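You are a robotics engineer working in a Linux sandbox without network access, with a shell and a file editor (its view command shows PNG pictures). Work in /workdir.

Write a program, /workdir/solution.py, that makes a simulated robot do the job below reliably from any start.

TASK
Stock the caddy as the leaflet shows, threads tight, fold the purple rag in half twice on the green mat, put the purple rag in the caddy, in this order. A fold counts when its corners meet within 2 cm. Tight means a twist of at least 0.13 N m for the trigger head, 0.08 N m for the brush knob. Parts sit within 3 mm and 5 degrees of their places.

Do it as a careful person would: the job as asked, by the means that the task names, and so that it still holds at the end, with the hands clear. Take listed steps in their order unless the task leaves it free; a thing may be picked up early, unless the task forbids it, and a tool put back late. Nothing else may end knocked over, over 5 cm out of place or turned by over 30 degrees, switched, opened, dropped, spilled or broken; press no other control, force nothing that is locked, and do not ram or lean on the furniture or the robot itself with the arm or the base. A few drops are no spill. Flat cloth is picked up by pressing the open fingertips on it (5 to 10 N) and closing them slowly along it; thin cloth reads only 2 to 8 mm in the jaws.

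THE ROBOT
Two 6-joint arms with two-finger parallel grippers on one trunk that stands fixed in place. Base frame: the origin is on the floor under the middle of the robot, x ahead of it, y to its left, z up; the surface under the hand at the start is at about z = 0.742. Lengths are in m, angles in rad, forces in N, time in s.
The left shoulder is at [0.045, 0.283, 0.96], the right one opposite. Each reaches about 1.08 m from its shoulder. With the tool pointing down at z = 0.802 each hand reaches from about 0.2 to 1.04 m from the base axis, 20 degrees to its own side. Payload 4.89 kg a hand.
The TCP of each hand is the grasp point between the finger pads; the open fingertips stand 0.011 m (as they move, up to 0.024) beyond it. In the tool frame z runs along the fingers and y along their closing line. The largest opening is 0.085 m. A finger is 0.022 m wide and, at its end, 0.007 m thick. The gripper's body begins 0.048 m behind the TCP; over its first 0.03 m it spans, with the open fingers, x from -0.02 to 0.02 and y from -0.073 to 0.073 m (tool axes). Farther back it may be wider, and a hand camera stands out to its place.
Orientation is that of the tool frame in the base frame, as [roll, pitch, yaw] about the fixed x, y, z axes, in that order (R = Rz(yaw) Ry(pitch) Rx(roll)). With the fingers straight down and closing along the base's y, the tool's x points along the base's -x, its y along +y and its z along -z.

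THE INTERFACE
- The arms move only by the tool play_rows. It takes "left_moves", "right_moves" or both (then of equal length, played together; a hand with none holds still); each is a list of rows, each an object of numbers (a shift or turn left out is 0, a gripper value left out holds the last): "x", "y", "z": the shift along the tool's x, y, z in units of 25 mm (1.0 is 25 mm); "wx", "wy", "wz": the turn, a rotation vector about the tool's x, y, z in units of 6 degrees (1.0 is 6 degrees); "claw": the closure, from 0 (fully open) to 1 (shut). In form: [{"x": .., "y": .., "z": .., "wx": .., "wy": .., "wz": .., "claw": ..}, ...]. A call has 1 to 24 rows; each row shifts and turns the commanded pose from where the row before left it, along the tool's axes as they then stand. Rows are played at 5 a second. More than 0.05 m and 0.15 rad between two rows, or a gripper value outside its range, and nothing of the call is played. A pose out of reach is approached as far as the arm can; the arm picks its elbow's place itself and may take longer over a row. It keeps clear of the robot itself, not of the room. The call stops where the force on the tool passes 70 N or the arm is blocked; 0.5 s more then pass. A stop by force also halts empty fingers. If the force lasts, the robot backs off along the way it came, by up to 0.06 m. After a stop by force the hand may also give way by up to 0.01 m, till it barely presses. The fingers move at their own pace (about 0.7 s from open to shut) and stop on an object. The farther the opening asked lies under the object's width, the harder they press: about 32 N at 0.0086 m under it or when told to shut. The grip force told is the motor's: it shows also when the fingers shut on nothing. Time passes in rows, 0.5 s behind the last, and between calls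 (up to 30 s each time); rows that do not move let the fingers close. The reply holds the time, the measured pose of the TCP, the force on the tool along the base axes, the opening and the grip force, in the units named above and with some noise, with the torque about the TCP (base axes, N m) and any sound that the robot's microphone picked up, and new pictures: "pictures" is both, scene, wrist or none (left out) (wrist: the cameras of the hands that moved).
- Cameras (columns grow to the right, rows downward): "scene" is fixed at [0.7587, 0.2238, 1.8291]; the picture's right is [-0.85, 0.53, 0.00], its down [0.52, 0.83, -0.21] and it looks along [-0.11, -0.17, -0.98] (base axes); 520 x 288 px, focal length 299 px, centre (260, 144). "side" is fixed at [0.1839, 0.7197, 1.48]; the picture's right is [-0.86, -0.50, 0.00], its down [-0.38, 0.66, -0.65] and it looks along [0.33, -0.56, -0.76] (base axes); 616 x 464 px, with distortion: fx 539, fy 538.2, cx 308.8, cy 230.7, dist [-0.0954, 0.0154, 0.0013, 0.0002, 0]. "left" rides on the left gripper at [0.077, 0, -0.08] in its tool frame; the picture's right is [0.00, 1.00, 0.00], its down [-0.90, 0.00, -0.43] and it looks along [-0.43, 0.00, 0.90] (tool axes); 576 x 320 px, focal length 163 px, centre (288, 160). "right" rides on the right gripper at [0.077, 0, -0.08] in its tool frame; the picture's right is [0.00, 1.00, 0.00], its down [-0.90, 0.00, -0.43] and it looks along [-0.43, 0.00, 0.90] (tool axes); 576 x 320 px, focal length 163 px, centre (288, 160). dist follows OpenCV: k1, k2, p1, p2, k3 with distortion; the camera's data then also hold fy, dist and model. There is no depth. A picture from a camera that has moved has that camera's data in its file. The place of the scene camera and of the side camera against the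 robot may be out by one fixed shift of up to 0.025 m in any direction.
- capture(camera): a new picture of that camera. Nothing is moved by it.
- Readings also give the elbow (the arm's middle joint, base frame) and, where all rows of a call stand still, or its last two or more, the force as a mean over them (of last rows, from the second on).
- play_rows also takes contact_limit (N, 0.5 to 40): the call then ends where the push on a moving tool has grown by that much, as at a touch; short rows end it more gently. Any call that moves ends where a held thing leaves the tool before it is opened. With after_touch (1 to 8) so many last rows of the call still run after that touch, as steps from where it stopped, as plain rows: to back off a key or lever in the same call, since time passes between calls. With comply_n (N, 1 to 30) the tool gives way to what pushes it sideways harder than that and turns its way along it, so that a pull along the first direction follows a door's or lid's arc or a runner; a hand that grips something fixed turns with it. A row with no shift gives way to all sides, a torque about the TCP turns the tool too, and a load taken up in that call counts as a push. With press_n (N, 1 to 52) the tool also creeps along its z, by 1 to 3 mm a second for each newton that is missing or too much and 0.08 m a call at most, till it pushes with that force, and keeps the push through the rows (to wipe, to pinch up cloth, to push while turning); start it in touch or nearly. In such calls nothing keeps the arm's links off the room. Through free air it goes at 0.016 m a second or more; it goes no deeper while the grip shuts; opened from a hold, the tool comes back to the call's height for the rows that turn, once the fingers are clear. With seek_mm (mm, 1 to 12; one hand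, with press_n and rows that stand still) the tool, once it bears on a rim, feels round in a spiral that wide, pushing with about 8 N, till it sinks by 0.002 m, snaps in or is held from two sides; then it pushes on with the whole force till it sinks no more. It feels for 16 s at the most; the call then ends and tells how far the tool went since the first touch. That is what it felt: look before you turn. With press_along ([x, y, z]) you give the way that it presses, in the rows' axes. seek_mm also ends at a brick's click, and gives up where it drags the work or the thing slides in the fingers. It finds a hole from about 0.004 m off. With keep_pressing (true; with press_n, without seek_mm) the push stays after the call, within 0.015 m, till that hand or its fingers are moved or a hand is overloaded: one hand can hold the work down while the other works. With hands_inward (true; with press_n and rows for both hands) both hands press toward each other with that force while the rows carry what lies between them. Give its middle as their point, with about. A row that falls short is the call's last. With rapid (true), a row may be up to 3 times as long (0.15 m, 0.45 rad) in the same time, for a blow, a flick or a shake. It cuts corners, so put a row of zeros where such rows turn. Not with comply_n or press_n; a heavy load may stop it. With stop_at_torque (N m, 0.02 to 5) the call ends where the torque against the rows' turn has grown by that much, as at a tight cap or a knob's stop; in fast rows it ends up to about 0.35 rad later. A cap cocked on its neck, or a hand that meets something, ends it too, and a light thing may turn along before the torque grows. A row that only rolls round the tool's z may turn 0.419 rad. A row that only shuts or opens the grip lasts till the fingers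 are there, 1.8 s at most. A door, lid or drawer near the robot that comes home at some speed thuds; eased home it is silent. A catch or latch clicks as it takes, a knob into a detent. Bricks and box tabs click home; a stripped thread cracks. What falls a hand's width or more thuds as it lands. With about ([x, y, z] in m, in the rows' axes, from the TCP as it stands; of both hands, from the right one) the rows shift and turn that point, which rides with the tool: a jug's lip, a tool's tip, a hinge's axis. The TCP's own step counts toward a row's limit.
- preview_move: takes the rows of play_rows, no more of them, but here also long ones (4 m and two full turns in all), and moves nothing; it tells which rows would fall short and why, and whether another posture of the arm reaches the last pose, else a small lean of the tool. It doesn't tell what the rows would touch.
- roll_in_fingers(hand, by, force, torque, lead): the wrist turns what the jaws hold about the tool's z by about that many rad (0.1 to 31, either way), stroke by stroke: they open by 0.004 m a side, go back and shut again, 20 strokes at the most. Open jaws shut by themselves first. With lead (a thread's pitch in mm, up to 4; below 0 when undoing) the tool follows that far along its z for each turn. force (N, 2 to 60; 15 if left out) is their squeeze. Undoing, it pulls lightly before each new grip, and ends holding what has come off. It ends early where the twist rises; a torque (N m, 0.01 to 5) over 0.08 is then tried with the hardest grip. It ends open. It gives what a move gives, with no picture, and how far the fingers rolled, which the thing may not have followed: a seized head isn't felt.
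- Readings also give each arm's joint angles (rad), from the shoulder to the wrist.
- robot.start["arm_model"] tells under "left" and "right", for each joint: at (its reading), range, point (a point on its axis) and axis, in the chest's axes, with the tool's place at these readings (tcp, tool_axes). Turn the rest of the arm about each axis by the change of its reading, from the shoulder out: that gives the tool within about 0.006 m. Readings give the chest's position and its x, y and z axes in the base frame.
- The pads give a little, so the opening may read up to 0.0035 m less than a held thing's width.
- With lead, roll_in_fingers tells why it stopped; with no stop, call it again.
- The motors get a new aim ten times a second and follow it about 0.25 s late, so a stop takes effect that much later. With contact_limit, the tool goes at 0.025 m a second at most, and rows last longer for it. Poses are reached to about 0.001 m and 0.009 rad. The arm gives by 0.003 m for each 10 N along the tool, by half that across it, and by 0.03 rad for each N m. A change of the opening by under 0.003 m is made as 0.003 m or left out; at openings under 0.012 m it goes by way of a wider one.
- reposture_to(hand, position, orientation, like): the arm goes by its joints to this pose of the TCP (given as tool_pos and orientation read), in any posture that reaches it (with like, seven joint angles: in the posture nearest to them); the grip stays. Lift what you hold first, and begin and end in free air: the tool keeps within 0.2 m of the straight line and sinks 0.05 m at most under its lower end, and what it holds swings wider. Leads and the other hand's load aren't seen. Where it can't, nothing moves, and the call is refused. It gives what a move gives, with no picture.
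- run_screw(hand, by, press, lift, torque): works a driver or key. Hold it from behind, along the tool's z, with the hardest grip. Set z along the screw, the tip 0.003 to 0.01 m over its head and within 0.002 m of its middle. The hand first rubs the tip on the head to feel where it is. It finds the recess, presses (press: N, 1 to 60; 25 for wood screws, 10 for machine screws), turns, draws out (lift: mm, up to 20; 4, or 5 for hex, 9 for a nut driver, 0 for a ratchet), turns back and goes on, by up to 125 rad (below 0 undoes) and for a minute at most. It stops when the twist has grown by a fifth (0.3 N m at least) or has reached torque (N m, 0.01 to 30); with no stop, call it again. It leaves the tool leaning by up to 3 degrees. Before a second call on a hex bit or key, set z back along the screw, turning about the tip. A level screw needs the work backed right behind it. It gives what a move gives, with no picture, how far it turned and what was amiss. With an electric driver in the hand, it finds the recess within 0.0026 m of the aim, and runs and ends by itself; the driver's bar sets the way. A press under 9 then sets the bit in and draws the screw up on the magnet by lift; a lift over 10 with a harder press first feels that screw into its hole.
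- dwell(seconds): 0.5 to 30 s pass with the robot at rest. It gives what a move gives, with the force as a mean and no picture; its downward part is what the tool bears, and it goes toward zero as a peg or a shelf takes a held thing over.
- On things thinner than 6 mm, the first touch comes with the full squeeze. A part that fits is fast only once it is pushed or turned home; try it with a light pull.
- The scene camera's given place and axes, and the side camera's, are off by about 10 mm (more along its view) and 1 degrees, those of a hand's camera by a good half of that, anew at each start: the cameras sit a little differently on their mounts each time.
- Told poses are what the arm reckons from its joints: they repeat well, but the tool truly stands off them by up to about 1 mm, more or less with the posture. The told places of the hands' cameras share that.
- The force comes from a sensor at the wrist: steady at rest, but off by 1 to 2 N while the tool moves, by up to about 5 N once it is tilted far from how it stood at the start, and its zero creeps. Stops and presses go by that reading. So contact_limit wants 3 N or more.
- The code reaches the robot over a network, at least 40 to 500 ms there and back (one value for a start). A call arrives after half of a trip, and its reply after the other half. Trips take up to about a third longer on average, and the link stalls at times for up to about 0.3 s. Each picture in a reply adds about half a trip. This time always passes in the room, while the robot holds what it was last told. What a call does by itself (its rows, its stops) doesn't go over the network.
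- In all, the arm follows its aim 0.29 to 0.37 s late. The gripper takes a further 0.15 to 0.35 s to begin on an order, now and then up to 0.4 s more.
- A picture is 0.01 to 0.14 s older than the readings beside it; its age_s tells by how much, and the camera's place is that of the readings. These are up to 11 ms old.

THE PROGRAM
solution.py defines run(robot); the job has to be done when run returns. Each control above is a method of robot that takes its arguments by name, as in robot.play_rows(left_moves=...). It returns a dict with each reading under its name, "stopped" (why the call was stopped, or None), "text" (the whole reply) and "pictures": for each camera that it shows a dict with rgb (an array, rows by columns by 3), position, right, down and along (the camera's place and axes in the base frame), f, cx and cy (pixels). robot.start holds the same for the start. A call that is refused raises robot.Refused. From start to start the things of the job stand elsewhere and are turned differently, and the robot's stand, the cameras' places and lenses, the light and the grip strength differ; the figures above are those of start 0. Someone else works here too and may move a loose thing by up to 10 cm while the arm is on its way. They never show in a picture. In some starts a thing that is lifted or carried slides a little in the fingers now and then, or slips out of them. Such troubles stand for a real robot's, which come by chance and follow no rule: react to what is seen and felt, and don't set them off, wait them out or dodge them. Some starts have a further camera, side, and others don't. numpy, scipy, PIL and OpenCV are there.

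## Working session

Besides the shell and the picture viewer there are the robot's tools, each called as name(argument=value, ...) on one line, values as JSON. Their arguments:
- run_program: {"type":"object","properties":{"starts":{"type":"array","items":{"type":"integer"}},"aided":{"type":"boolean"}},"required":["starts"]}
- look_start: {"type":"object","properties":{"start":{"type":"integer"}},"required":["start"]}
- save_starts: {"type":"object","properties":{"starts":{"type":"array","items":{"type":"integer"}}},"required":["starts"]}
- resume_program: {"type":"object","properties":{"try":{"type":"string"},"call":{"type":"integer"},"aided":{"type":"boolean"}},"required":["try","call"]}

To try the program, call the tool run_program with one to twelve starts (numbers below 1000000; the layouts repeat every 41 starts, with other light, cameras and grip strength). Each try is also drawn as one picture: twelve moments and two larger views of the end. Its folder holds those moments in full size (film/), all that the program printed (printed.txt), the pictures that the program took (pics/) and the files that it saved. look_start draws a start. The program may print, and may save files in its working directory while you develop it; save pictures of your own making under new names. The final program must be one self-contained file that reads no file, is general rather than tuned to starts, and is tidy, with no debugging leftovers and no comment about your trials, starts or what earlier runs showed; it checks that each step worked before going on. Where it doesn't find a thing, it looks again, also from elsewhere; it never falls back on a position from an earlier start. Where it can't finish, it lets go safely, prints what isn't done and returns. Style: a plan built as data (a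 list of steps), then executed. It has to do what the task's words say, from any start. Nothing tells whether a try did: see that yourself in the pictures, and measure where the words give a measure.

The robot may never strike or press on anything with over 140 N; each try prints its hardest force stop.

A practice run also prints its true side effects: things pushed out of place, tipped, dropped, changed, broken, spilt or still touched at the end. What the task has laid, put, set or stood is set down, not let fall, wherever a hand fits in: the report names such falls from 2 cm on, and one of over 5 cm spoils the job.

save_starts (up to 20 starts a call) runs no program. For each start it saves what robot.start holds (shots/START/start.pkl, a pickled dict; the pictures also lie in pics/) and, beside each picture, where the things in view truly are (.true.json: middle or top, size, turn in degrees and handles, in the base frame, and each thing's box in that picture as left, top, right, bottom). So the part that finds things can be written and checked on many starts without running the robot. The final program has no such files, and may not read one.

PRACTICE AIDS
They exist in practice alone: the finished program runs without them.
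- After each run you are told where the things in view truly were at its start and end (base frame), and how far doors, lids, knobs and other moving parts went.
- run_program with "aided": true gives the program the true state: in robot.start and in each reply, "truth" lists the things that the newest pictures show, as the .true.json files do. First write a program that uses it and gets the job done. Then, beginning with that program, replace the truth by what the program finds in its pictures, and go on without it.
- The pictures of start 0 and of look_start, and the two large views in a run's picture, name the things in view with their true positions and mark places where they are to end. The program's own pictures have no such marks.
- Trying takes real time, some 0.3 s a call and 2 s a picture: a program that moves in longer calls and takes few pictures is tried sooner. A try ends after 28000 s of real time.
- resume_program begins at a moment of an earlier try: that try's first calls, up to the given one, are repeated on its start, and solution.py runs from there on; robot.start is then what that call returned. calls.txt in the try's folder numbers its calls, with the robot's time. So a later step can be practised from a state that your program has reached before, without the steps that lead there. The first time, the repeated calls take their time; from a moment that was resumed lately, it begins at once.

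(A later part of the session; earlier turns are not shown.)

```bash
cd /workdir && ls && wc -l src/*.py dev/*.py tools/*.py
```

```text
dev
pics
runs
shots
solution.py
src
start0
tools
view
    27 src/00_head.py
    97 src/10_geometry.py
   164 src/20_arm.py
   105 src/30_shapes.py
    31 src/35_models.py
   257 src/40_vision.py
    71 src/42_kinds.py
   198 src/45_find.py
    31 dev/aid.py
     1 dev/armmodel.py
    32 dev/base0.py
    19 dev/c1.py
    36 dev/c2.py
     8 dev/c3.py
     9 dev/c4.py
     9 dev/c5.py
   104 dev/cl.py
    19 dev/e1.py
    43 dev/e10.py
    24 dev/e2.py
    35 dev/e3.py
    34 dev/e4.py
    24 dev/e5.py
    35 dev/e6.py
    19 dev/e7.py
    33 dev/e8.py
    24 dev/e9.py
    39 tools/ba.py
    12 tools/crops.py
    18 tools/cv.py
    24 tools/dims.py
    11 tools/geo.py
    35 tools/load.py
    20 tools/mont.py
    13 tools/summ.py
    11 tools/t1.py
    31 tools/t10.py
    12 tools/t11.py
    12 tools/t12.py
     3 tools/t13.py
    15 tools/t14.py
     9 tools/t2.py
    18 tools/t3.py
    31 tools/t4.py
    15 tools/t5.py
    22 tools/t6.py
    16 tools/table.py
  1856 total
```

```bash
cd /workdir && cat src/00_head.py src/10_geometry.py src/20_arm.py
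```

```text
"""Stock the chair-kit caddy as its leaflet shows, then fold the rag and put it in.

The hand cameras do the seeing: they calibrate themselves on the mat and the caddy,
and every part is found by fitting its shape to the edges in several pictures.
Each grasp is planned against what was seen, and each step is checked afterwards.
"""
import functools
import itertools
import math
from dataclasses import dataclass, field

import cv2
import numpy as np
from scipy import ndimage
from scipy.spatial import ConvexHull
from scipy.spatial.transform import Rotation

SIDES = ("left", "right")
UP = np.array([0.0, 0.0, 1.0])
MM = 0.001
TABLE = 0.742


class Trouble(Exception):
    """A step went wrong in a way that a new attempt may put right."""


# ---------------------------------------------------------------- geometry

def unit(v):
    v = np.asarray(v, float)
    return v / np.maximum(np.linalg.norm(v, axis=-1, keepdims=True), 1e-12)


def norm(v):
    return float(np.linalg.norm(v))


def wrap(angle, period=2 * math.pi):
    return (angle + period / 2) % period - period / 2


def turn(vector):
    """The rotation matrix of a rotation vector."""
    return cv2.Rodrigues(np.asarray(vector, float))[0]


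def turn_vector(matrix):
    return Rotation.from_matrix(matrix).as_rotvec()


def yawed(angle):
    c, s = math.cos(angle), math.sin(angle)
    return np.array([[c, -s, 0.0], [s, c, 0.0], [0.0, 0.0, 1.0]])


def swing(a, b):
    """The least rotation that takes direction a to direction b."""
    axis = np.cross(a, b)
    return turn(unit(axis) * math.atan2(norm(axis), np.dot(a, b)))


def heading(angle):
    return np.array([math.cos(angle), math.sin(angle), 0.0])


def bearing(v):
    return math.atan2(v[1], v[0])


def plan_grid(xs, ys, z):
    return np.stack(np.meshgrid(xs, ys, [z], indexing="ij"), -1)[:, :, 0]


def fingers_down(yaw=0.0):
    """Tool axes with the fingers down and the camera looking toward this bearing."""
    return yawed(yaw) @ np.diag([-1.0, 1.0, -1.0])


class Pose:
    """A place and an orientation; a @ b composes, a(points) maps points."""

    def __init__(self, p=(0, 0, 0), R=None):
        self.p = np.array(p, float)
        self.R = np.eye(3) if R is None else np.array(R, float)

    def __matmul__(self, other):
        return Pose(self(other.p), self.R @ other.R)

    def __call__(self, points):
        return np.asarray(points, float) @ self.R.T + self.p

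    def local(self, points):
        return (np.asarray(points, float) - self.p) @ self.R

    def inverse(self):
        return Pose(-self.R.T @ self.p, self.R.T)

    def shifted(self, by):
        return Pose(self.p + by, self.R)

    def raised(self, by):
        return self.shifted(UP * by)

    def at_height(self, z):
        return self.raised(z - self.p[2])

    def turned(self, R, about):
        """This pose after a rotation (base axes) about a point."""
        return Pose(about + R @ (self.p - about), R @ self.R)

    @property
    def axis(self):
        return self.R[:, 2]

    @property
    def yaw(self):
        return bearing(self.R[:, 0])

    @property
    def tilt(self):
        return math.acos(np.clip(self.R[2, 2], -1, 1))


# ---------------------------------------------------------------- arms

FULL_OPENING = 0.085
ROW_SHIFT, ROW_TURN = 0.025, math.radians(6)
MAX_ROWS = 24
WRIST_RANGE = 2.9
LIMB_RADIUS = 0.075
MIRROR = np.diag([1.0, -1.0, 1.0])


def finger_reach(opening):
    """How far the fingertips stand beyond the TCP at this opening."""
    return float(np.interp(opening, [0, 0.017, 0.038, 0.059, 0.085], [0.024, 0.0243, 0.0227, 0.0189, 0.0107]))


class Kinematics:
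    """The elbow-up posture of one arm, with lengths taken from the robot's own model."""

    def __init__(self, start, side):
        model = start["arm_model"][side]
        self.flip = np.eye(3) if side == "left" else MIRROR
        point = (np.array(model["point"]) + start["chest position"]) @ self.flip
        tcp = (np.array(model["tcp"]) + start["chest position"]) @ self.flip
        across = np.array(model["axis"][1]) @ self.flip
        along_wrist = np.array(model["axis"][5]) @ self.flip

        def in_plane(v):
            return norm(v - across * (v @ across))

        centre = point[5] + along_wrist * ((point[6] - point[5]) @ along_wrist)
        self.base = point[0]
        self.upper, self.fore = in_plane(point[3] - point[1]), in_plane(point[4] - point[3])
        self.link, self.hand = in_plane(centre - point[4]), norm(tcp - centre)
        self.offset = abs((centre - self.base) @ across)

    def solve(self, pose):
        """(reach to spare, wrist roll, wrist bend, points along the arm) for a TCP pose."""
        z, x = self.flip @ pose.R[:, 2], self.flip @ pose.R[:, 0]
        centre = self.flip @ pose.p - self.hand * z
        v = centre - self.base
        pan = -bearing(v) - math.asin(min(1.0, self.offset / math.hypot(v[0], v[1])))
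        across, out = np.array([math.sin(pan), math.cos(pan), 0.0]), heading(-pan)
        link = unit(np.cross(z, across))
        wrist = v - self.link * link
        r, h = wrist @ out, wrist[2]
        span = math.hypot(r, h)
        cosine = (self.upper ** 2 + span ** 2 - self.fore ** 2) / (2 * self.upper * span)
        rise = math.atan2(h, r) + math.acos(np.clip(cosine, -1, 1))
        elbow = self.base + self.upper * (math.cos(rise) * out + math.sin(rise) * UP)
        roll = math.atan2(np.cross(-link, x) @ -z, -link @ x)
        points = np.array([elbow, self.base + r * out + h * UP, self.base + wrist, centre]) @ self.flip
        spare = min(self.upper + self.fore - span, span - 0.2)
        return spare, roll, math.asin(np.clip(z @ across, -1, 1)), points

    def limbs(self, pose):
        """Points along the arm, from the shoulder to the wrist."""
        joints = np.vstack([self.base @ self.flip, self.solve(pose)[3]])
        return np.vstack([np.linspace(a, b, 2 + int(norm(b - a) / 0.05))[1:] for a, b in zip(joints, joints[1:])])

    def reaches(self, pose, spare=0.006):
        left, roll, bend, _ = self.solve(pose)
        return left > spare and abs(roll) < WRIST_RANGE and abs(bend) < 1.2


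class Arm:
    """One arm: its latest readings, and rows that take its tool from pose to pose."""

    def __init__(self, body, side):
        self.body, self.side = body, side
        self.kin = Kinematics(body.robot.start, side)
        self.mount, self.cast = Pose(), (MAT_TINT, 4.5)

    def reading(self, name):
        return self.body.readings[f"{self.side}_{name}"]

    @property
    def pose(self):
        return Pose(self.reading("tool_pos"), Rotation.from_euler("xyz", self.reading("orientation")).as_matrix())

    @property
    def opening(self):
        return self.reading("width")

    @property
    def force(self):
        return np.array(self.reading("contact_force"))

    def between(self, a, b):
        """Poses from a to b as a function of 0..1, rolling the way the wrist's range allows."""
        lean = swing(a.axis, b.axis)
        lean_vector, twist = turn_vector(lean), turn_vector((lean @ a.R).T @ b.R)[2]

        def path(t, roll):
            return Pose(a.p + t * (b.p - a.p), turn(lean_vector * t) @ a.R @ yawed(roll * t))

        rolls = np.unwrap([self.kin.solve(path(t, twist))[1] for t in np.linspace(0, 1, 5)])
        if abs(rolls[-1]) > math.pi:
            twist -= math.copysign(2 * math.pi, twist)
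        return (lambda t: path(t, twist)), math.hypot(norm(lean_vector), twist)

    def rows(self, poses, start=None):
        """The rows that step through these poses."""
        rows, last = [], start or self.pose
        for pose in poses:
            step = last.inverse() @ pose
            values = [*(step.p / ROW_SHIFT), *(turn_vector(step.R) / ROW_TURN)]
            rows.append(dict(zip(("x", "y", "z", "wx", "wy", "wz"), map(float, values))))
            last = pose
        return rows

    def play(self, rows, **options):
        return self.body.play({self: rows}, **options)

    def move(self, *poses, **options):
        """Go through these poses; tells whether the arm got there without a stop."""
        return self.body.move({self: poses}, **options)

    def shift(self, by, **options):
        return self.move(self.pose.shifted(by), **options)

    def rest(self, rows=2, **options):
        return self.play([{"x": 0.0}] * rows, **options)

    def set_opening(self, opening):
        self.play([{"claw": float(np.clip(1 - opening / FULL_OPENING, 0, 1))}])


class Body:
    """Both arms, and the calls that move them."""

    def __init__(self, robot):
        self.robot, self.readings = robot, dict(robot.start)
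        self.left, self.right = self.arms = [Arm(self, side) for side in SIDES]

    def other(self, arm):
        return self.right if arm is self.left else self.left

    def call(self, name, **arguments):
        reply = getattr(self.robot, name)(**arguments)
        self.readings.update(reply)
        return reply

    def play(self, rows, **options):
        """Play the rows of one arm or of both; tells whether they all ran."""
        for first in range(0, max(map(len, rows.values())), MAX_ROWS):
            moves = {f"{arm.side}_moves": part[first:first + MAX_ROWS] for arm, part in rows.items()}
            if self.call("play_rows", **moves, **options)["stopped"]:
                return False
        return True

    def move(self, routes, step=0.045, spin=0.14, **options):
        """Take each arm through its poses, leg by leg together, by at most step and spin a row."""
        poses = {arm: [arm.pose] for arm in routes}
        for leg in range(max(map(len, routes.values()))):
            paths, count = {}, 1
            for arm, route in routes.items():
                a, b = poses[arm][-1], route[min(leg, len(route) - 1)]
                paths[arm], angle = arm.between(a, b)
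                count = max(count, math.ceil(norm(b.p - a.p) / step), math.ceil(angle / spin))
            for arm, path in paths.items():
                poses[arm] += [path((i + 1) / count) for i in range(count)]
        return self.play({arm: arm.rows(way[1:]) for arm, way in poses.items()}, **options)
```

```bash
cd /workdir && cat src/30_shapes.py src/35_models.py
```

```text
# ---------------------------------------------------------------- shapes

def ring(radius, z, count=32, centre=(0, 0)):
    angles = np.arange(count) * 2 * math.pi / count
    return np.c_[centre[0] + radius * np.cos(angles), centre[1] + radius * np.sin(angles), np.full(count, z)]


def oblong(width, length, z, centre=(0, 0), bevel=0.0):
    x, y, b = width / 2, length / 2, bevel
    corners = [(x, y), (-x, y), (-x, -y), (x, -y)] if not b else [
        (x, y - b), (x - b, y), (b - x, y), (-x, y - b), (-x, b - y), (b - x, -y), (x - b, -y), (x, b - y)]
    return np.c_[np.array(corners) + centre, np.full(len(corners), z)]


class Solid:
    """A convex piece of a thing, given in mm, with sample points on its edges and its faces.

    A mouth is the outline of an opening in its top face. Colours name what its surface may look like.
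    """

    def __init__(self, *outlines, colours=(), mouth=None, creases=True, spacing=3.0):
        self.vertices = np.vstack(outlines) * MM
        self.colours = colours
        hull = ConvexHull(self.vertices)
        self.planes = np.unique(hull.equations.round(7), axis=0)
        edges = []
        for i, (corners, neighbours) in enumerate(zip(hull.simplices, hull.neighbors)):
            for k, j in enumerate(neighbours):
                a, b = hull.equations[i, :3], hull.equations[j, :3]
                if i < j and a @ b < 0.9999:
                    edges.append((*self.vertices[np.delete(corners, k)], a, b, creases and a @ b < 0.6))
        if mouth is not None:
            edges += [(a * MM, b * MM, UP, UP, True) for a, b in zip(mouth, np.roll(mouth, 1, 0))]
        samples = []
        for start, end, a, b, sharp in edges:
            count = max(1, round(norm(end - start) / (spacing * MM)))
            samples += [(start + (end - start) * (i + 0.5) / count, unit(end - start), a, b, sharp) for i in range(count)]
        self.samples = [np.array(column) for column in zip(*samples)]
        triangles = self.vertices[hull.simplices]
        areas = np.linalg.norm(np.cross(triangles[:, 1] - triangles[:, 0], triangles[:, 2] - triangles[:, 0]), axis=1) / 2
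        random = np.random.default_rng(0)
        picks = random.choice(len(areas), int(np.clip(areas.sum() / (2 * spacing * MM) ** 2, 24, 400)), p=areas / areas.sum())
        self.skin = np.einsum("nk,nkd->nd", random.dirichlet([1, 1, 1], len(picks)), triangles[picks])
        self.skin_normals = hull.equations[picks, :3]

    def depth(self, points):
        """Roughly how far points lie outside (negative: inside)."""
        return (points @ self.planes[:, :3].T + self.planes[:, 3]).max(-1)

    def hides(self, eye, points, slack=0.4 * MM):
        """Whether the piece stands between the eye and these points."""
        at_eye = self.planes[:, :3] @ eye + self.planes[:, 3] + slack
        rate = (points - eye) @ self.planes[:, :3].T
        t = -at_eye / np.where(abs(rate) < 1e-12, 1e-12, rate)
        enter = np.where(rate <= -1e-12, t, 0).max(1)
        leave = np.where(rate > -1e-12, t, 1).min(1)
        return enter < np.minimum(leave, 1)


def rod(diameter, bottom, top, centre=(0, 0), bore=0, **options):
    mouth = ring(bore / 2, top, centre=centre) if bore else None
    return Solid(ring(diameter / 2, bottom, centre=centre), ring(diameter / 2, top, centre=centre), mouth=mouth, **options)


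def block(width, length, bottom, top, centre=(0, 0), wall=0, bevel=0, **options):
    mouth = oblong(width - 2 * wall, length - 2 * wall, top, centre) if wall else None
    return Solid(oblong(width, length, bottom, centre, bevel), oblong(width, length, top, centre, bevel), mouth=mouth, **options)


def slab(profile, thickness, **options):
    """An outline in x and z, drawn out along y."""
    x, z = np.array(profile, float).T
    return Solid(*[np.c_[x, np.full(len(x), y), z] for y in (-thickness / 2, thickness / 2)], **options)


class Shape:
    """A thing made of solids, with its origin under its axis."""

    def __init__(self, *solids):
        self.solids = solids
        self.points, self.along, self.face_a, self.face_b, self.sharp = [
            np.concatenate(column) for column in zip(*[solid.samples for solid in solids])]
        self.vertices = np.vstack([solid.vertices for solid in solids])
        self.skin = np.vstack([solid.skin for solid in solids])
        self.skin_normals = np.vstack([solid.skin_normals for solid in solids])
        self.skin_owner = np.concatenate([np.full(len(solid.skin), i) for i, solid in enumerate(solids)])
        self.height = self.vertices[:, 2].max()
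        self.middle = (self.vertices.min(0) + self.vertices.max(0)) / 2
        self.radius = np.linalg.norm(self.vertices - self.middle, axis=1).max()

    def hides(self, eye, points):
        return np.any([solid.hides(eye, points) for solid in self.solids], axis=0)

    def depth(self, points):
        return np.min([solid.depth(points) for solid in self.solids], axis=0)

    def edges_from(self, eye):
        """The edge samples that show from this place, and which of them lie on an outline."""
        sight = eye - self.points
        a, b = (sight * self.face_a).sum(1) > 0, (sight * self.face_b).sum(1) > 0
        shown = np.flatnonzero((a != b) | (a & b & self.sharp))
        shown = shown[~self.hides(eye, self.points[shown])]
        return shown, (a != b)[shown]


# ---------------------------------------------------------------- the things of the job (sizes in mm)

MAT = Shape(block(400, 900, -2, 0, colours=("mat",), spacing=12))
BLUE = {"colours": ("blue",), "spacing": 4}
CADDY = Shape(
    block(201.5, 207.5, 0, 28, (0, -42), wall=3.6, **BLUE), block(200.5, 85, 0, 5, (0, 103), **BLUE),
    block(57.7, 57.7, 5, 42.5, (-66, 101.2), wall=3.6, **BLUE), block(44, 78, 5, 18, (4.8, 101.2), wall=3.4, **BLUE),
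    rod(30.2, 5, 48, (70, 101.2), bore=22.1, **BLUE))


GREEN, ORANGE, WOOD = ({"colours": (name,)} for name in ("green", "orange", "wood"))
GREY = {"colours": ("white", "grey")}
BOTTLE = Shape(
    Solid(oblong(49.4, 49.4, 0, bevel=3.8), oblong(49.4, 49.4, 91, bevel=3.8), ring(14, 114, 8), creases=False, **GREEN),
    rod(25.6, 114, 128, bore=18.8, **GREEN))
TUBE = Shape(rod(6.4, 0, 120, **GREY), rod(24.8, 120, 128, **GREY))
BRUSH = Shape(block(34.5, 68.5, 0, 17, colours=("dark", "wood")), block(35.2, 69, 17, 33.2, creases=False, **WOOD),
              rod(5, 33.2, 46, **GREY))
KNOB = Shape(rod(27.7, 0, 25.2, colours=("red",)))
HANDLE = Shape(rod(20.8, 0, 76, **ORANGE), rod(40.3, 76, 80, **ORANGE), rod(23.6, 80, 150.5, **ORANGE))
ROLL = Shape(rod(39.1, 0.3, 75.9, **GREY), rod(26.8, -0.3, 76.5, colours=("amber", "wood")))
COVER = Shape(rod(46.1, 0, 76.3, colours=("amber", "orange")))
RACK = Shape(block(280, 48, 0, 8, spacing=6, **WOOD), rod(21, 8, 63, (-100, 0), **WOOD), rod(21, 8, 16, **WOOD),
             rod(32, 8, 40, (110, 0), bore=22, **WOOD))
TRIGGER = Shape(
    rod(33.8, 0, 25, **GREY), rod(20.1, 25, 47.5, **GREY),
    slab([(15.3, 47), (-12, 46), (-45.3, 51), (-45.3, 62.8), (-20, 65.5), (15.3, 63)], 16.8, creases=False, **GREY),
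    slab([(-45.3, 51), (-55, 51), (-55, 61.3), (-45.3, 61.3)], 11.2, creases=False, **GREEN),
    slab([(-34.5, 47), (-26, 47), (-37.8, 13.3), (-41.4, 14.3)], 10.2, creases=False, **GREEN))
```

```bash
cd /workdir && cat src/40_vision.py src/42_kinds.py
```

```text
# ---------------------------------------------------------------- pictures

CAMERA = Pose([0.077, 0, -0.0806], np.array([[0, 1, 0], [-0.9028, 0, -0.43], [-0.43, 0, 0.9028]]).T)
MAT_TINT = np.array([-0.29, -0.11])
TABLE_LIGHT = 0.55
# Tints are log(red / green) and log(blue / green), less those of the mat in the same picture.
TINTS = {
    "mat": [(0, 0), (-0.05, -0.02), (0.05, 0.02)],
    "grey": [(0.26, 0.13), (0.26, 0.08), (0.22, 0.16), (0.2, 0.09)],
    "beige": [(0.33, -0.02), (0.32, 0.03)],
    "blue": [(-0.1, 0.4), (-0.3, 0.45), (-0.55, 0.5), (-0.05, 0.3)],
    "purple": [(0.44, 0.41), (0.35, 0.26), (0.55, 0.6)],
    "wood": [(0.44, -0.2), (0.52, -0.28), (0.5, -0.45), (0.4, -0.12)],
    "amber": [(0.71, -0.34), (0.68, -0.22), (0.62, -0.3)],
    "orange": [(0.92, -0.73), (0.85, -0.5), (1.1, -0.7), (0.9, -1.1)],
    "red": [(1.14, 0.0), (0.85, 0.08), (1.5, 0.0), (1.15, -0.2)],
    "green": [(-0.5, -0.18), (-0.25, -0.12), (-0.9, -0.25)],
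}
COLOURS = [*TINTS, "white", "dark", "unseen"]
UNSEEN = COLOURS.index("unseen")


def colour_table(*names):
    return np.isin(COLOURS, names)


def tint_table():
    steps = (np.arange(256) - 128) / 64
    grid = np.stack(np.meshgrid(steps, steps, indexing="ij"), -1)
    gaps = [np.min([np.linalg.norm(grid - tint, axis=-1) for tint in tints], axis=0) for tints in TINTS.values()]
    return np.argmin(gaps, axis=0).astype(np.uint8)


TINT_TABLE = tint_table()


def sample(image, uv):
    """The image's values at these pixel places."""
    flat = np.asarray(uv, np.float32).reshape(-1, 2)
    rows = np.resize(flat, (-(-len(flat) // 1024), 1024, 2))
    values = cv2.remap(image, rows, None, cv2.INTER_LINEAR, borderMode=cv2.BORDER_REPLICATE)
    return values.reshape(-1, *image.shape[2:])[:len(flat)].reshape(*uv.shape[:-1], *image.shape[2:])


def gripper_shape(opening):
    return gripper_at(round(opening / MM))


@functools.cache
def gripper_at(millimetres):
    """The gripper and the wrist in the tool frame: fingers, their links, palm, body, the box behind it, camera, wrist."""
    half, tip = millimetres / 2, finger_reach(millimetres * MM) / MM
    solids = []
    for sign in (-1, 1):
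        def cut(width, inner, outer, z):
            return oblong(width, outer - inner, z, (0, sign * (inner + outer) / 2))
        solids += [Solid(cut(22, half, half + 7, tip), cut(22, half, half + 9, tip - 20), cut(24, half, half + 14, tip - 38)),
                   Solid(cut(28, half + 1, half + 17, tip - 38), cut(38, half + 2, half + 30, tip - 56),
                         cut(40, 2, min(73, half + 48), -66), cut(40, 0, min(66, half + 50), -92))]
    return Shape(*solids, block(42, 76, -85, -48), block(42, 88, -105, -83), rod(78, -200, -96), block(22, 34, -122, -82, (-40, 0)),
                 block(50, 30, -120, -88, (56, 0)), block(38, 32, -108, -72, (84, 0)), rod(84, -300, -200))


class View:
    """A picture with its camera, and the colour name of each pixel."""

    def __init__(self, picture, arm=None):
        self.arm, self.focal = arm, picture["f"]
        self.centre = np.array([picture["cx"], picture["cy"]]) - 0.5
        axes = np.array([picture[name] for name in ("right", "down", "along")]).T
        self.told = Pose(picture["position"], Rotation.from_matrix(axes).as_matrix())
        rgb = np.asarray(picture["rgb"], np.float32)
        self.size = np.array(rgb.shape[1::-1])
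        self.name_colours(rgb)
        self.image = cv2.GaussianBlur(rgb, (0, 0), 0.6) / self.brightness
        self.blind = self.robot_outline() if arm else np.zeros(self.size[::-1], bool)
        self.blind[:3] = self.blind[-3:] = self.blind[:, :3] = self.blind[:, -3:] = True
        self.labels[self.blind] = UNSEEN

    def robot_outline(self):
        """The pixels that show the hand's own fingers or the other arm."""
        arm, other = self.arm, self.arm.body.other(self.arm)
        hidden = self.silhouette(gripper_shape(arm.opening), arm.pose, 6, 5) | self.silhouette(gripper_shape(other.opening), other.pose, 4)
        limbs = other.kin.limbs(other.pose) - self.pose.p
        rays = self.rays(np.stack(np.meshgrid(*[np.arange(2, side, 4) for side in self.size]), -1))
        covered = (rays @ limbs.T > np.sqrt(np.maximum((limbs ** 2).sum(1) - LIMB_RADIUS ** 2, 0))).any(-1)
        return hidden | (cv2.resize(covered.astype(np.uint8), self.size.tolist(), interpolation=cv2.INTER_NEAREST) > 0)

    def name_colours(self, rgb):
        logs = np.log(cv2.GaussianBlur(rgb, (0, 0), 0.8) + 4)
        tint, light = logs[..., ::2] - logs[..., 1:2], logs.mean(-1)
        cast, level = self.arm.cast if self.arm else (MAT_TINT, 4.5)
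        for radius in (0.13, 0.08, 0.05):
            near = (np.linalg.norm(tint - cast, axis=-1) < radius) & (light > 3.7)
            if near.mean() > 0.02:
                cast, level = np.median(tint[near], axis=0), np.median(light[near])
        if self.arm:
            self.arm.cast = cast, level
        self.tint, self.light, self.brightness = tint - cast, light - level, math.exp(level)
        index = np.clip(self.tint * 64 + 128.5, 0, 255).astype(int)
        self.labels = TINT_TABLE[index[..., 0], index[..., 1]]
        self.labels[self.mask("grey", "beige", "purple") & (self.light < -0.25) & (self.tint[..., 1] < 0.3)] = COLOURS.index("dark")
        grey = (self.mask("grey") & (self.light > 0.3)).astype(np.float32)
        around = (cv2.blur(grey * self.light, (61, 61)) + 0.1 * TABLE_LIGHT) / (cv2.blur(grey, (61, 61)) + 0.1)
        self.labels[(grey > 0) & (self.light > around + 0.13)] = COLOURS.index("white")

    @property
    def pose(self):
        return self.told @ self.arm.mount if self.arm else self.told

    def project(self, points):
        local = self.pose.local(points)
        return self.centre + self.focal * local[..., :2] / np.maximum(local[..., 2:], 1e-4)

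    def rays(self, uv):
        flat = (np.asarray(uv, float) - self.centre) / self.focal
        return unit(np.concatenate([flat, np.ones_like(flat[..., :1])], -1) @ self.pose.R.T)

    def on_plane(self, uv, z):
        rays, eye = self.rays(uv), self.pose.p
        return eye + rays * ((z - eye[2]) / np.minimum(rays[..., 2], -1e-3))[..., None]

    def mask(self, *colours):
        return colour_table(*colours)[self.labels]

    def silhouette(self, shape, pose, grow=0, solids=None):
        mask = np.zeros(self.size[::-1], np.uint8)
        for solid in shape.solids[:solids]:
            points = pose(solid.vertices)
            ahead = self.pose.local(points)[:, 2] > 0.01
            if ahead.sum() > 2:
                outline = np.clip(self.project(points[ahead]), -2000, 2000)
                cv2.fillConvexPoly(mask, cv2.convexHull((outline * 16).astype(np.int32)), 1, shift=4)
        return cv2.dilate(mask, np.ones((2 * grow + 1,) * 2, np.uint8)) > 0

    def labels_under(self, uv):
        pixel = np.clip(uv + 0.5, 0, self.size - 1).astype(int)
        return self.labels[pixel[..., 1], pixel[..., 0]]

    def sees(self, uv):
        """Whether these pixels lie in the picture and clear of the robot."""
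        return self.labels_under(uv) != UNSEEN

    def labels_at(self, points):
        return self.labels_under(self.project(points))


# ---------------------------------------------------------------- fitting shapes to pictures

ON_TABLE = (0.05, 0.05, 0.0005, 0.001, 0.001, 1.0)
ANY_WAY = (0.05, 0.05, 0.05, 0.5, 0.5, 0.5)
MOUNT_PLAY = np.array([0.006, 0.006, 0.006, 0.01, 0.01, 0.01])
EDGE_STRENGTH = 0.035


class Sighting:
    """A shape at a pose, and how far a fit may shift and turn it along the given axes."""

    def __init__(self, shape, pose, play=ON_TABLE, axes=None):
        self.shape, self.pose, self.guess = shape, pose, pose
        self.play, self.axes = np.array(play), np.eye(3) if axes is None else axes
        self.score, self.seen = 0.0, 0

    @property
    def middle(self):
        return self.pose(self.shape.middle)

    def drift(self):
        """The shift and turn since the first guess, along the axes of its play."""
        shift = self.middle - self.guess(self.shape.middle)
        return np.r_[shift @ self.axes, turn_vector(self.pose.R @ self.guess.R.T) @ self.axes]

    def nudge(self, step):
        self.pose = self.pose.turned(turn(self.axes @ step[3:]), self.middle).shifted(self.axes @ step[:3])


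def edge_samples(view, sighting, others=(), outline_only=False):
    """Points on the shape's visible edges, their pixels, and the outward directions across them."""
    shape, pose, eye = sighting.shape, sighting.pose, view.pose.p
    index, outline = shape.edges_from(pose.local(eye))
    index = index[outline] if outline_only else index
    points = pose(shape.points[index])
    uv = view.project(points)
    keep = view.sees(uv)
    for other in others:
        if other is not sighting and keep.any():
            keep[keep] = ~other.shape.hides(other.pose.local(eye), other.pose.local(points[keep]))
    index, points, uv = index[keep], points[keep], uv[keep]
    along = unit(view.project(points + MM * shape.along[index] @ pose.R.T) - uv)
    across = np.c_[-along[:, 1], along[:, 0]]
    outward = view.project(points + MM * (shape.face_a[index] + shape.face_b[index]) @ pose.R.T) - uv
    return points, uv, across * np.where((outward * across).sum(1) < 0, -1, 1)[:, None]


def find_edges(view, uv, across, reach, colours=None):
    """For each pixel, the offset across to the likeliest edge within reach, and its weight.

    With colours, the edge is where those colours end; else it is any step in the picture.
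    """
    offsets = np.arange(-reach - 1.5, reach + 1.6, 0.5)
    spots = uv[:, None] + offsets[:, None] * across[:, None]
    along = np.c_[across[:, 1], -across[:, 0]][:, None]
    image = cv2.GaussianBlur(view.mask(*colours).astype(np.float32), (0, 0), 1.0) if colours else view.image
    profile = sum(sample(image, spots + side * along) for side in (-1, 0, 1)) / 3
    slope = profile[:, :-2] - profile[:, 2:]
    strength = np.maximum(slope, 0) * 0.3 if colours else np.linalg.norm(slope, axis=-1)
    before, here, after = strength[:, :-2], strength[:, 1:-1], strength[:, 2:]
    offsets = offsets[2:-2]
    firm = here / (here + EDGE_STRENGTH * 2)
    merit = np.where((here >= before) & (here > after), firm * np.exp(-0.7 * (offsets / reach) ** 2), 0)
    rows, best = np.arange(len(uv)), merit.argmax(1)
    a, b, c = before[rows, best], here[rows, best], after[rows, best]
    offset = offsets[best] + 0.25 * np.clip((c - a) / np.maximum(2 * b - a - c, 1e-9), -1, 1)
    return offset, np.where(merit[rows, best] > 0, b ** 2 / (b ** 2 + EDGE_STRENGTH ** 2), 0)


def fit(views, sightings, reaches=(3, 2, 1.5, 1.5), by_colour=False, arms=(), others=()):
    """Move the sightings, and the camera mounts of these arms, till the shapes' edges meet those in the views."""
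    first = {item: 6 * i for i, item in enumerate([*sightings, *arms])}
    for reach in reaches:
        blocks, offsets, weights = [], [], []
        for sighting in sightings:
            colours = {name for solid in sighting.shape.solids for name in solid.colours} if by_colour else None
            hits = []
            for view in views:
                points, uv, across = edge_samples(view, sighting, [*sightings, *others], by_colour)
                if not len(points):
                    continue
                offset, weight = find_edges(view, uv, across, reach, colours)
                local = view.pose.local(points)
                slope = np.c_[across, -(across * local[:, :2]).sum(1) / local[:, 2]] * view.focal / local[:, 2:]
                world = slope @ view.pose.R.T
                rows = np.zeros((len(points), 6 * len(first)))
                rows[:, first[sighting]:][:, :6] = np.c_[world @ sighting.axes, np.cross(points - sighting.middle, world) @ sighting.axes]
                if view.arm in arms:
                    rows[:, first[view.arm]:][:, :6] = -np.c_[slope, np.cross(local, slope)]
                blocks.append(rows), offsets.append(offset), weights.append(weight)
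                hits.append(weight * np.exp(-(offset / 0.9) ** 2))
            sighting.seen = sum(map(len, hits))
            sighting.score = float(np.concatenate(hits).mean()) if hits else 0.0
        if not blocks:
            return
        jacobian, offset, weight = np.vstack(blocks), np.concatenate(offsets), np.concatenate(weights)
        firmness = 1.0 / np.concatenate([s.play for s in sightings] + [MOUNT_PLAY] * len(arms)) ** 2
        drift = np.concatenate([s.drift() for s in sightings] + [np.r_[a.mount.p, turn_vector(a.mount.R)] for a in arms])
        step = np.zeros(len(drift))
        for scale in (reach, reach / 2, reach / 3):
            trust = weight / (1 + ((offset - jacobian @ step) / scale) ** 2) / reach ** 2
            step = np.linalg.solve(jacobian.T @ (jacobian * trust[:, None]) + np.diag(firmness),
                                   jacobian.T @ (trust * offset) - firmness * drift)
        for sighting in sightings:
            sighting.nudge(step[first[sighting]:][:6])
        for arm in arms:
            part = step[first[arm]:][:6]
            arm.mount = arm.mount @ Pose(part[:3], turn(part[3:]))


# ---------------------------------------------------------------- kinds of things

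def likeness_table():
    """How far a pixel of one colour (column) speaks for a surface of another (row)."""
    table = np.eye(len(COLOURS))
    for surface, pixel, worth in (("grey", "grey", 0.5), ("green", "mat", 0.3), ("amber", "wood", 0.4), ("wood", "amber", 0.5),
                                  ("orange", "amber", 0.4), ("grey", "amber", 0.4), ("grey", "beige", 0.2)):
        table[COLOURS.index(surface), COLOURS.index(pixel)] = worth
    return table


LIKENESS = likeness_table()


def end_for_end(shape):
    return Pose(UP * shape.height, turn([math.pi, 0, 0]))


def half_turn(shape):
    return Pose(2 * shape.middle * [1, 1, 0], yawed(math.pi))


@dataclass(eq=False)
class Kind:
    """A thing of the job: its shape, the colours that give it away, and how it may be held.

    Symmetry counts the turns about its axis that leave it alike (0: round). Twins are poses that are
    easily taken for its own. A flat thing always lies as it should. Holds are heights on its axis.
    """
    name: str
    shape: Shape
    telling: tuple
    symmetry: int = 0
    holds: tuple = ()
    twins: tuple = ()
    flat: bool = False

    def __post_init__(self):
        shape, random = self.shape, np.random.default_rng(0)
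        bare = shape.depth(shape.skin + 0.5 * MM * shape.skin_normals) > 0
        each = 60 // len(shape.solids)
        self.probes = np.concatenate([random.permutation(np.flatnonzero(bare & (shape.skin_owner == i)))[:each]
                                      for i in range(len(shape.solids))])
        looks = np.array([colour_table(*solid.colours) for solid in shape.solids])[shape.skin_owner[self.probes]]
        self.looks = np.clip(looks @ LIKENESS, 0, 1)

    def alike(self, steps=24):
        """The turns about its axis that change nothing."""
        count = self.symmetry or steps
        return [Pose(R=yawed(2 * math.pi * i / count)) for i in range(count)]

    def gap(self, a, b):
        """About how far its parts lie apart between two poses."""
        ends = np.array([[0, 0, 0], [0, 0, self.shape.height]])
        spin = abs(wrap((a.inverse() @ b).yaw, 2 * math.pi / self.symmetry)) if self.symmetry else 0
        return max(np.linalg.norm(a(ends) - b(ends), axis=1).max(), spin * self.shape.radius / 2)


green_mat = Kind("green mat", MAT, ("mat",), 2, flat=True)
caddy = Kind("caddy", CADDY, ("blue",), 1, twins=(half_turn(CADDY),), flat=True)
rack = Kind("rack", RACK, ("wood",), 1, twins=(half_turn(RACK),), flat=True)
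bottle = Kind("bottle", BOTTLE, ("green",), 4)
tube = Kind("dip tube", TUBE, ("white",), twins=(end_for_end(TUBE),))
trigger = Kind("trigger head", TRIGGER, ("green", "white"), 1)
brush = Kind("brush", BRUSH, ("wood",), 2, twins=(end_for_end(BRUSH),))
knob = Kind("brush knob", KNOB, ("red",))
handle = Kind("roller handle", HANDLE, ("orange",), twins=(end_for_end(HANDLE),))
roll = Kind("lint roll", ROLL, ("amber", "wood"))
cover = Kind("roll cover", COVER, ("amber",))
```

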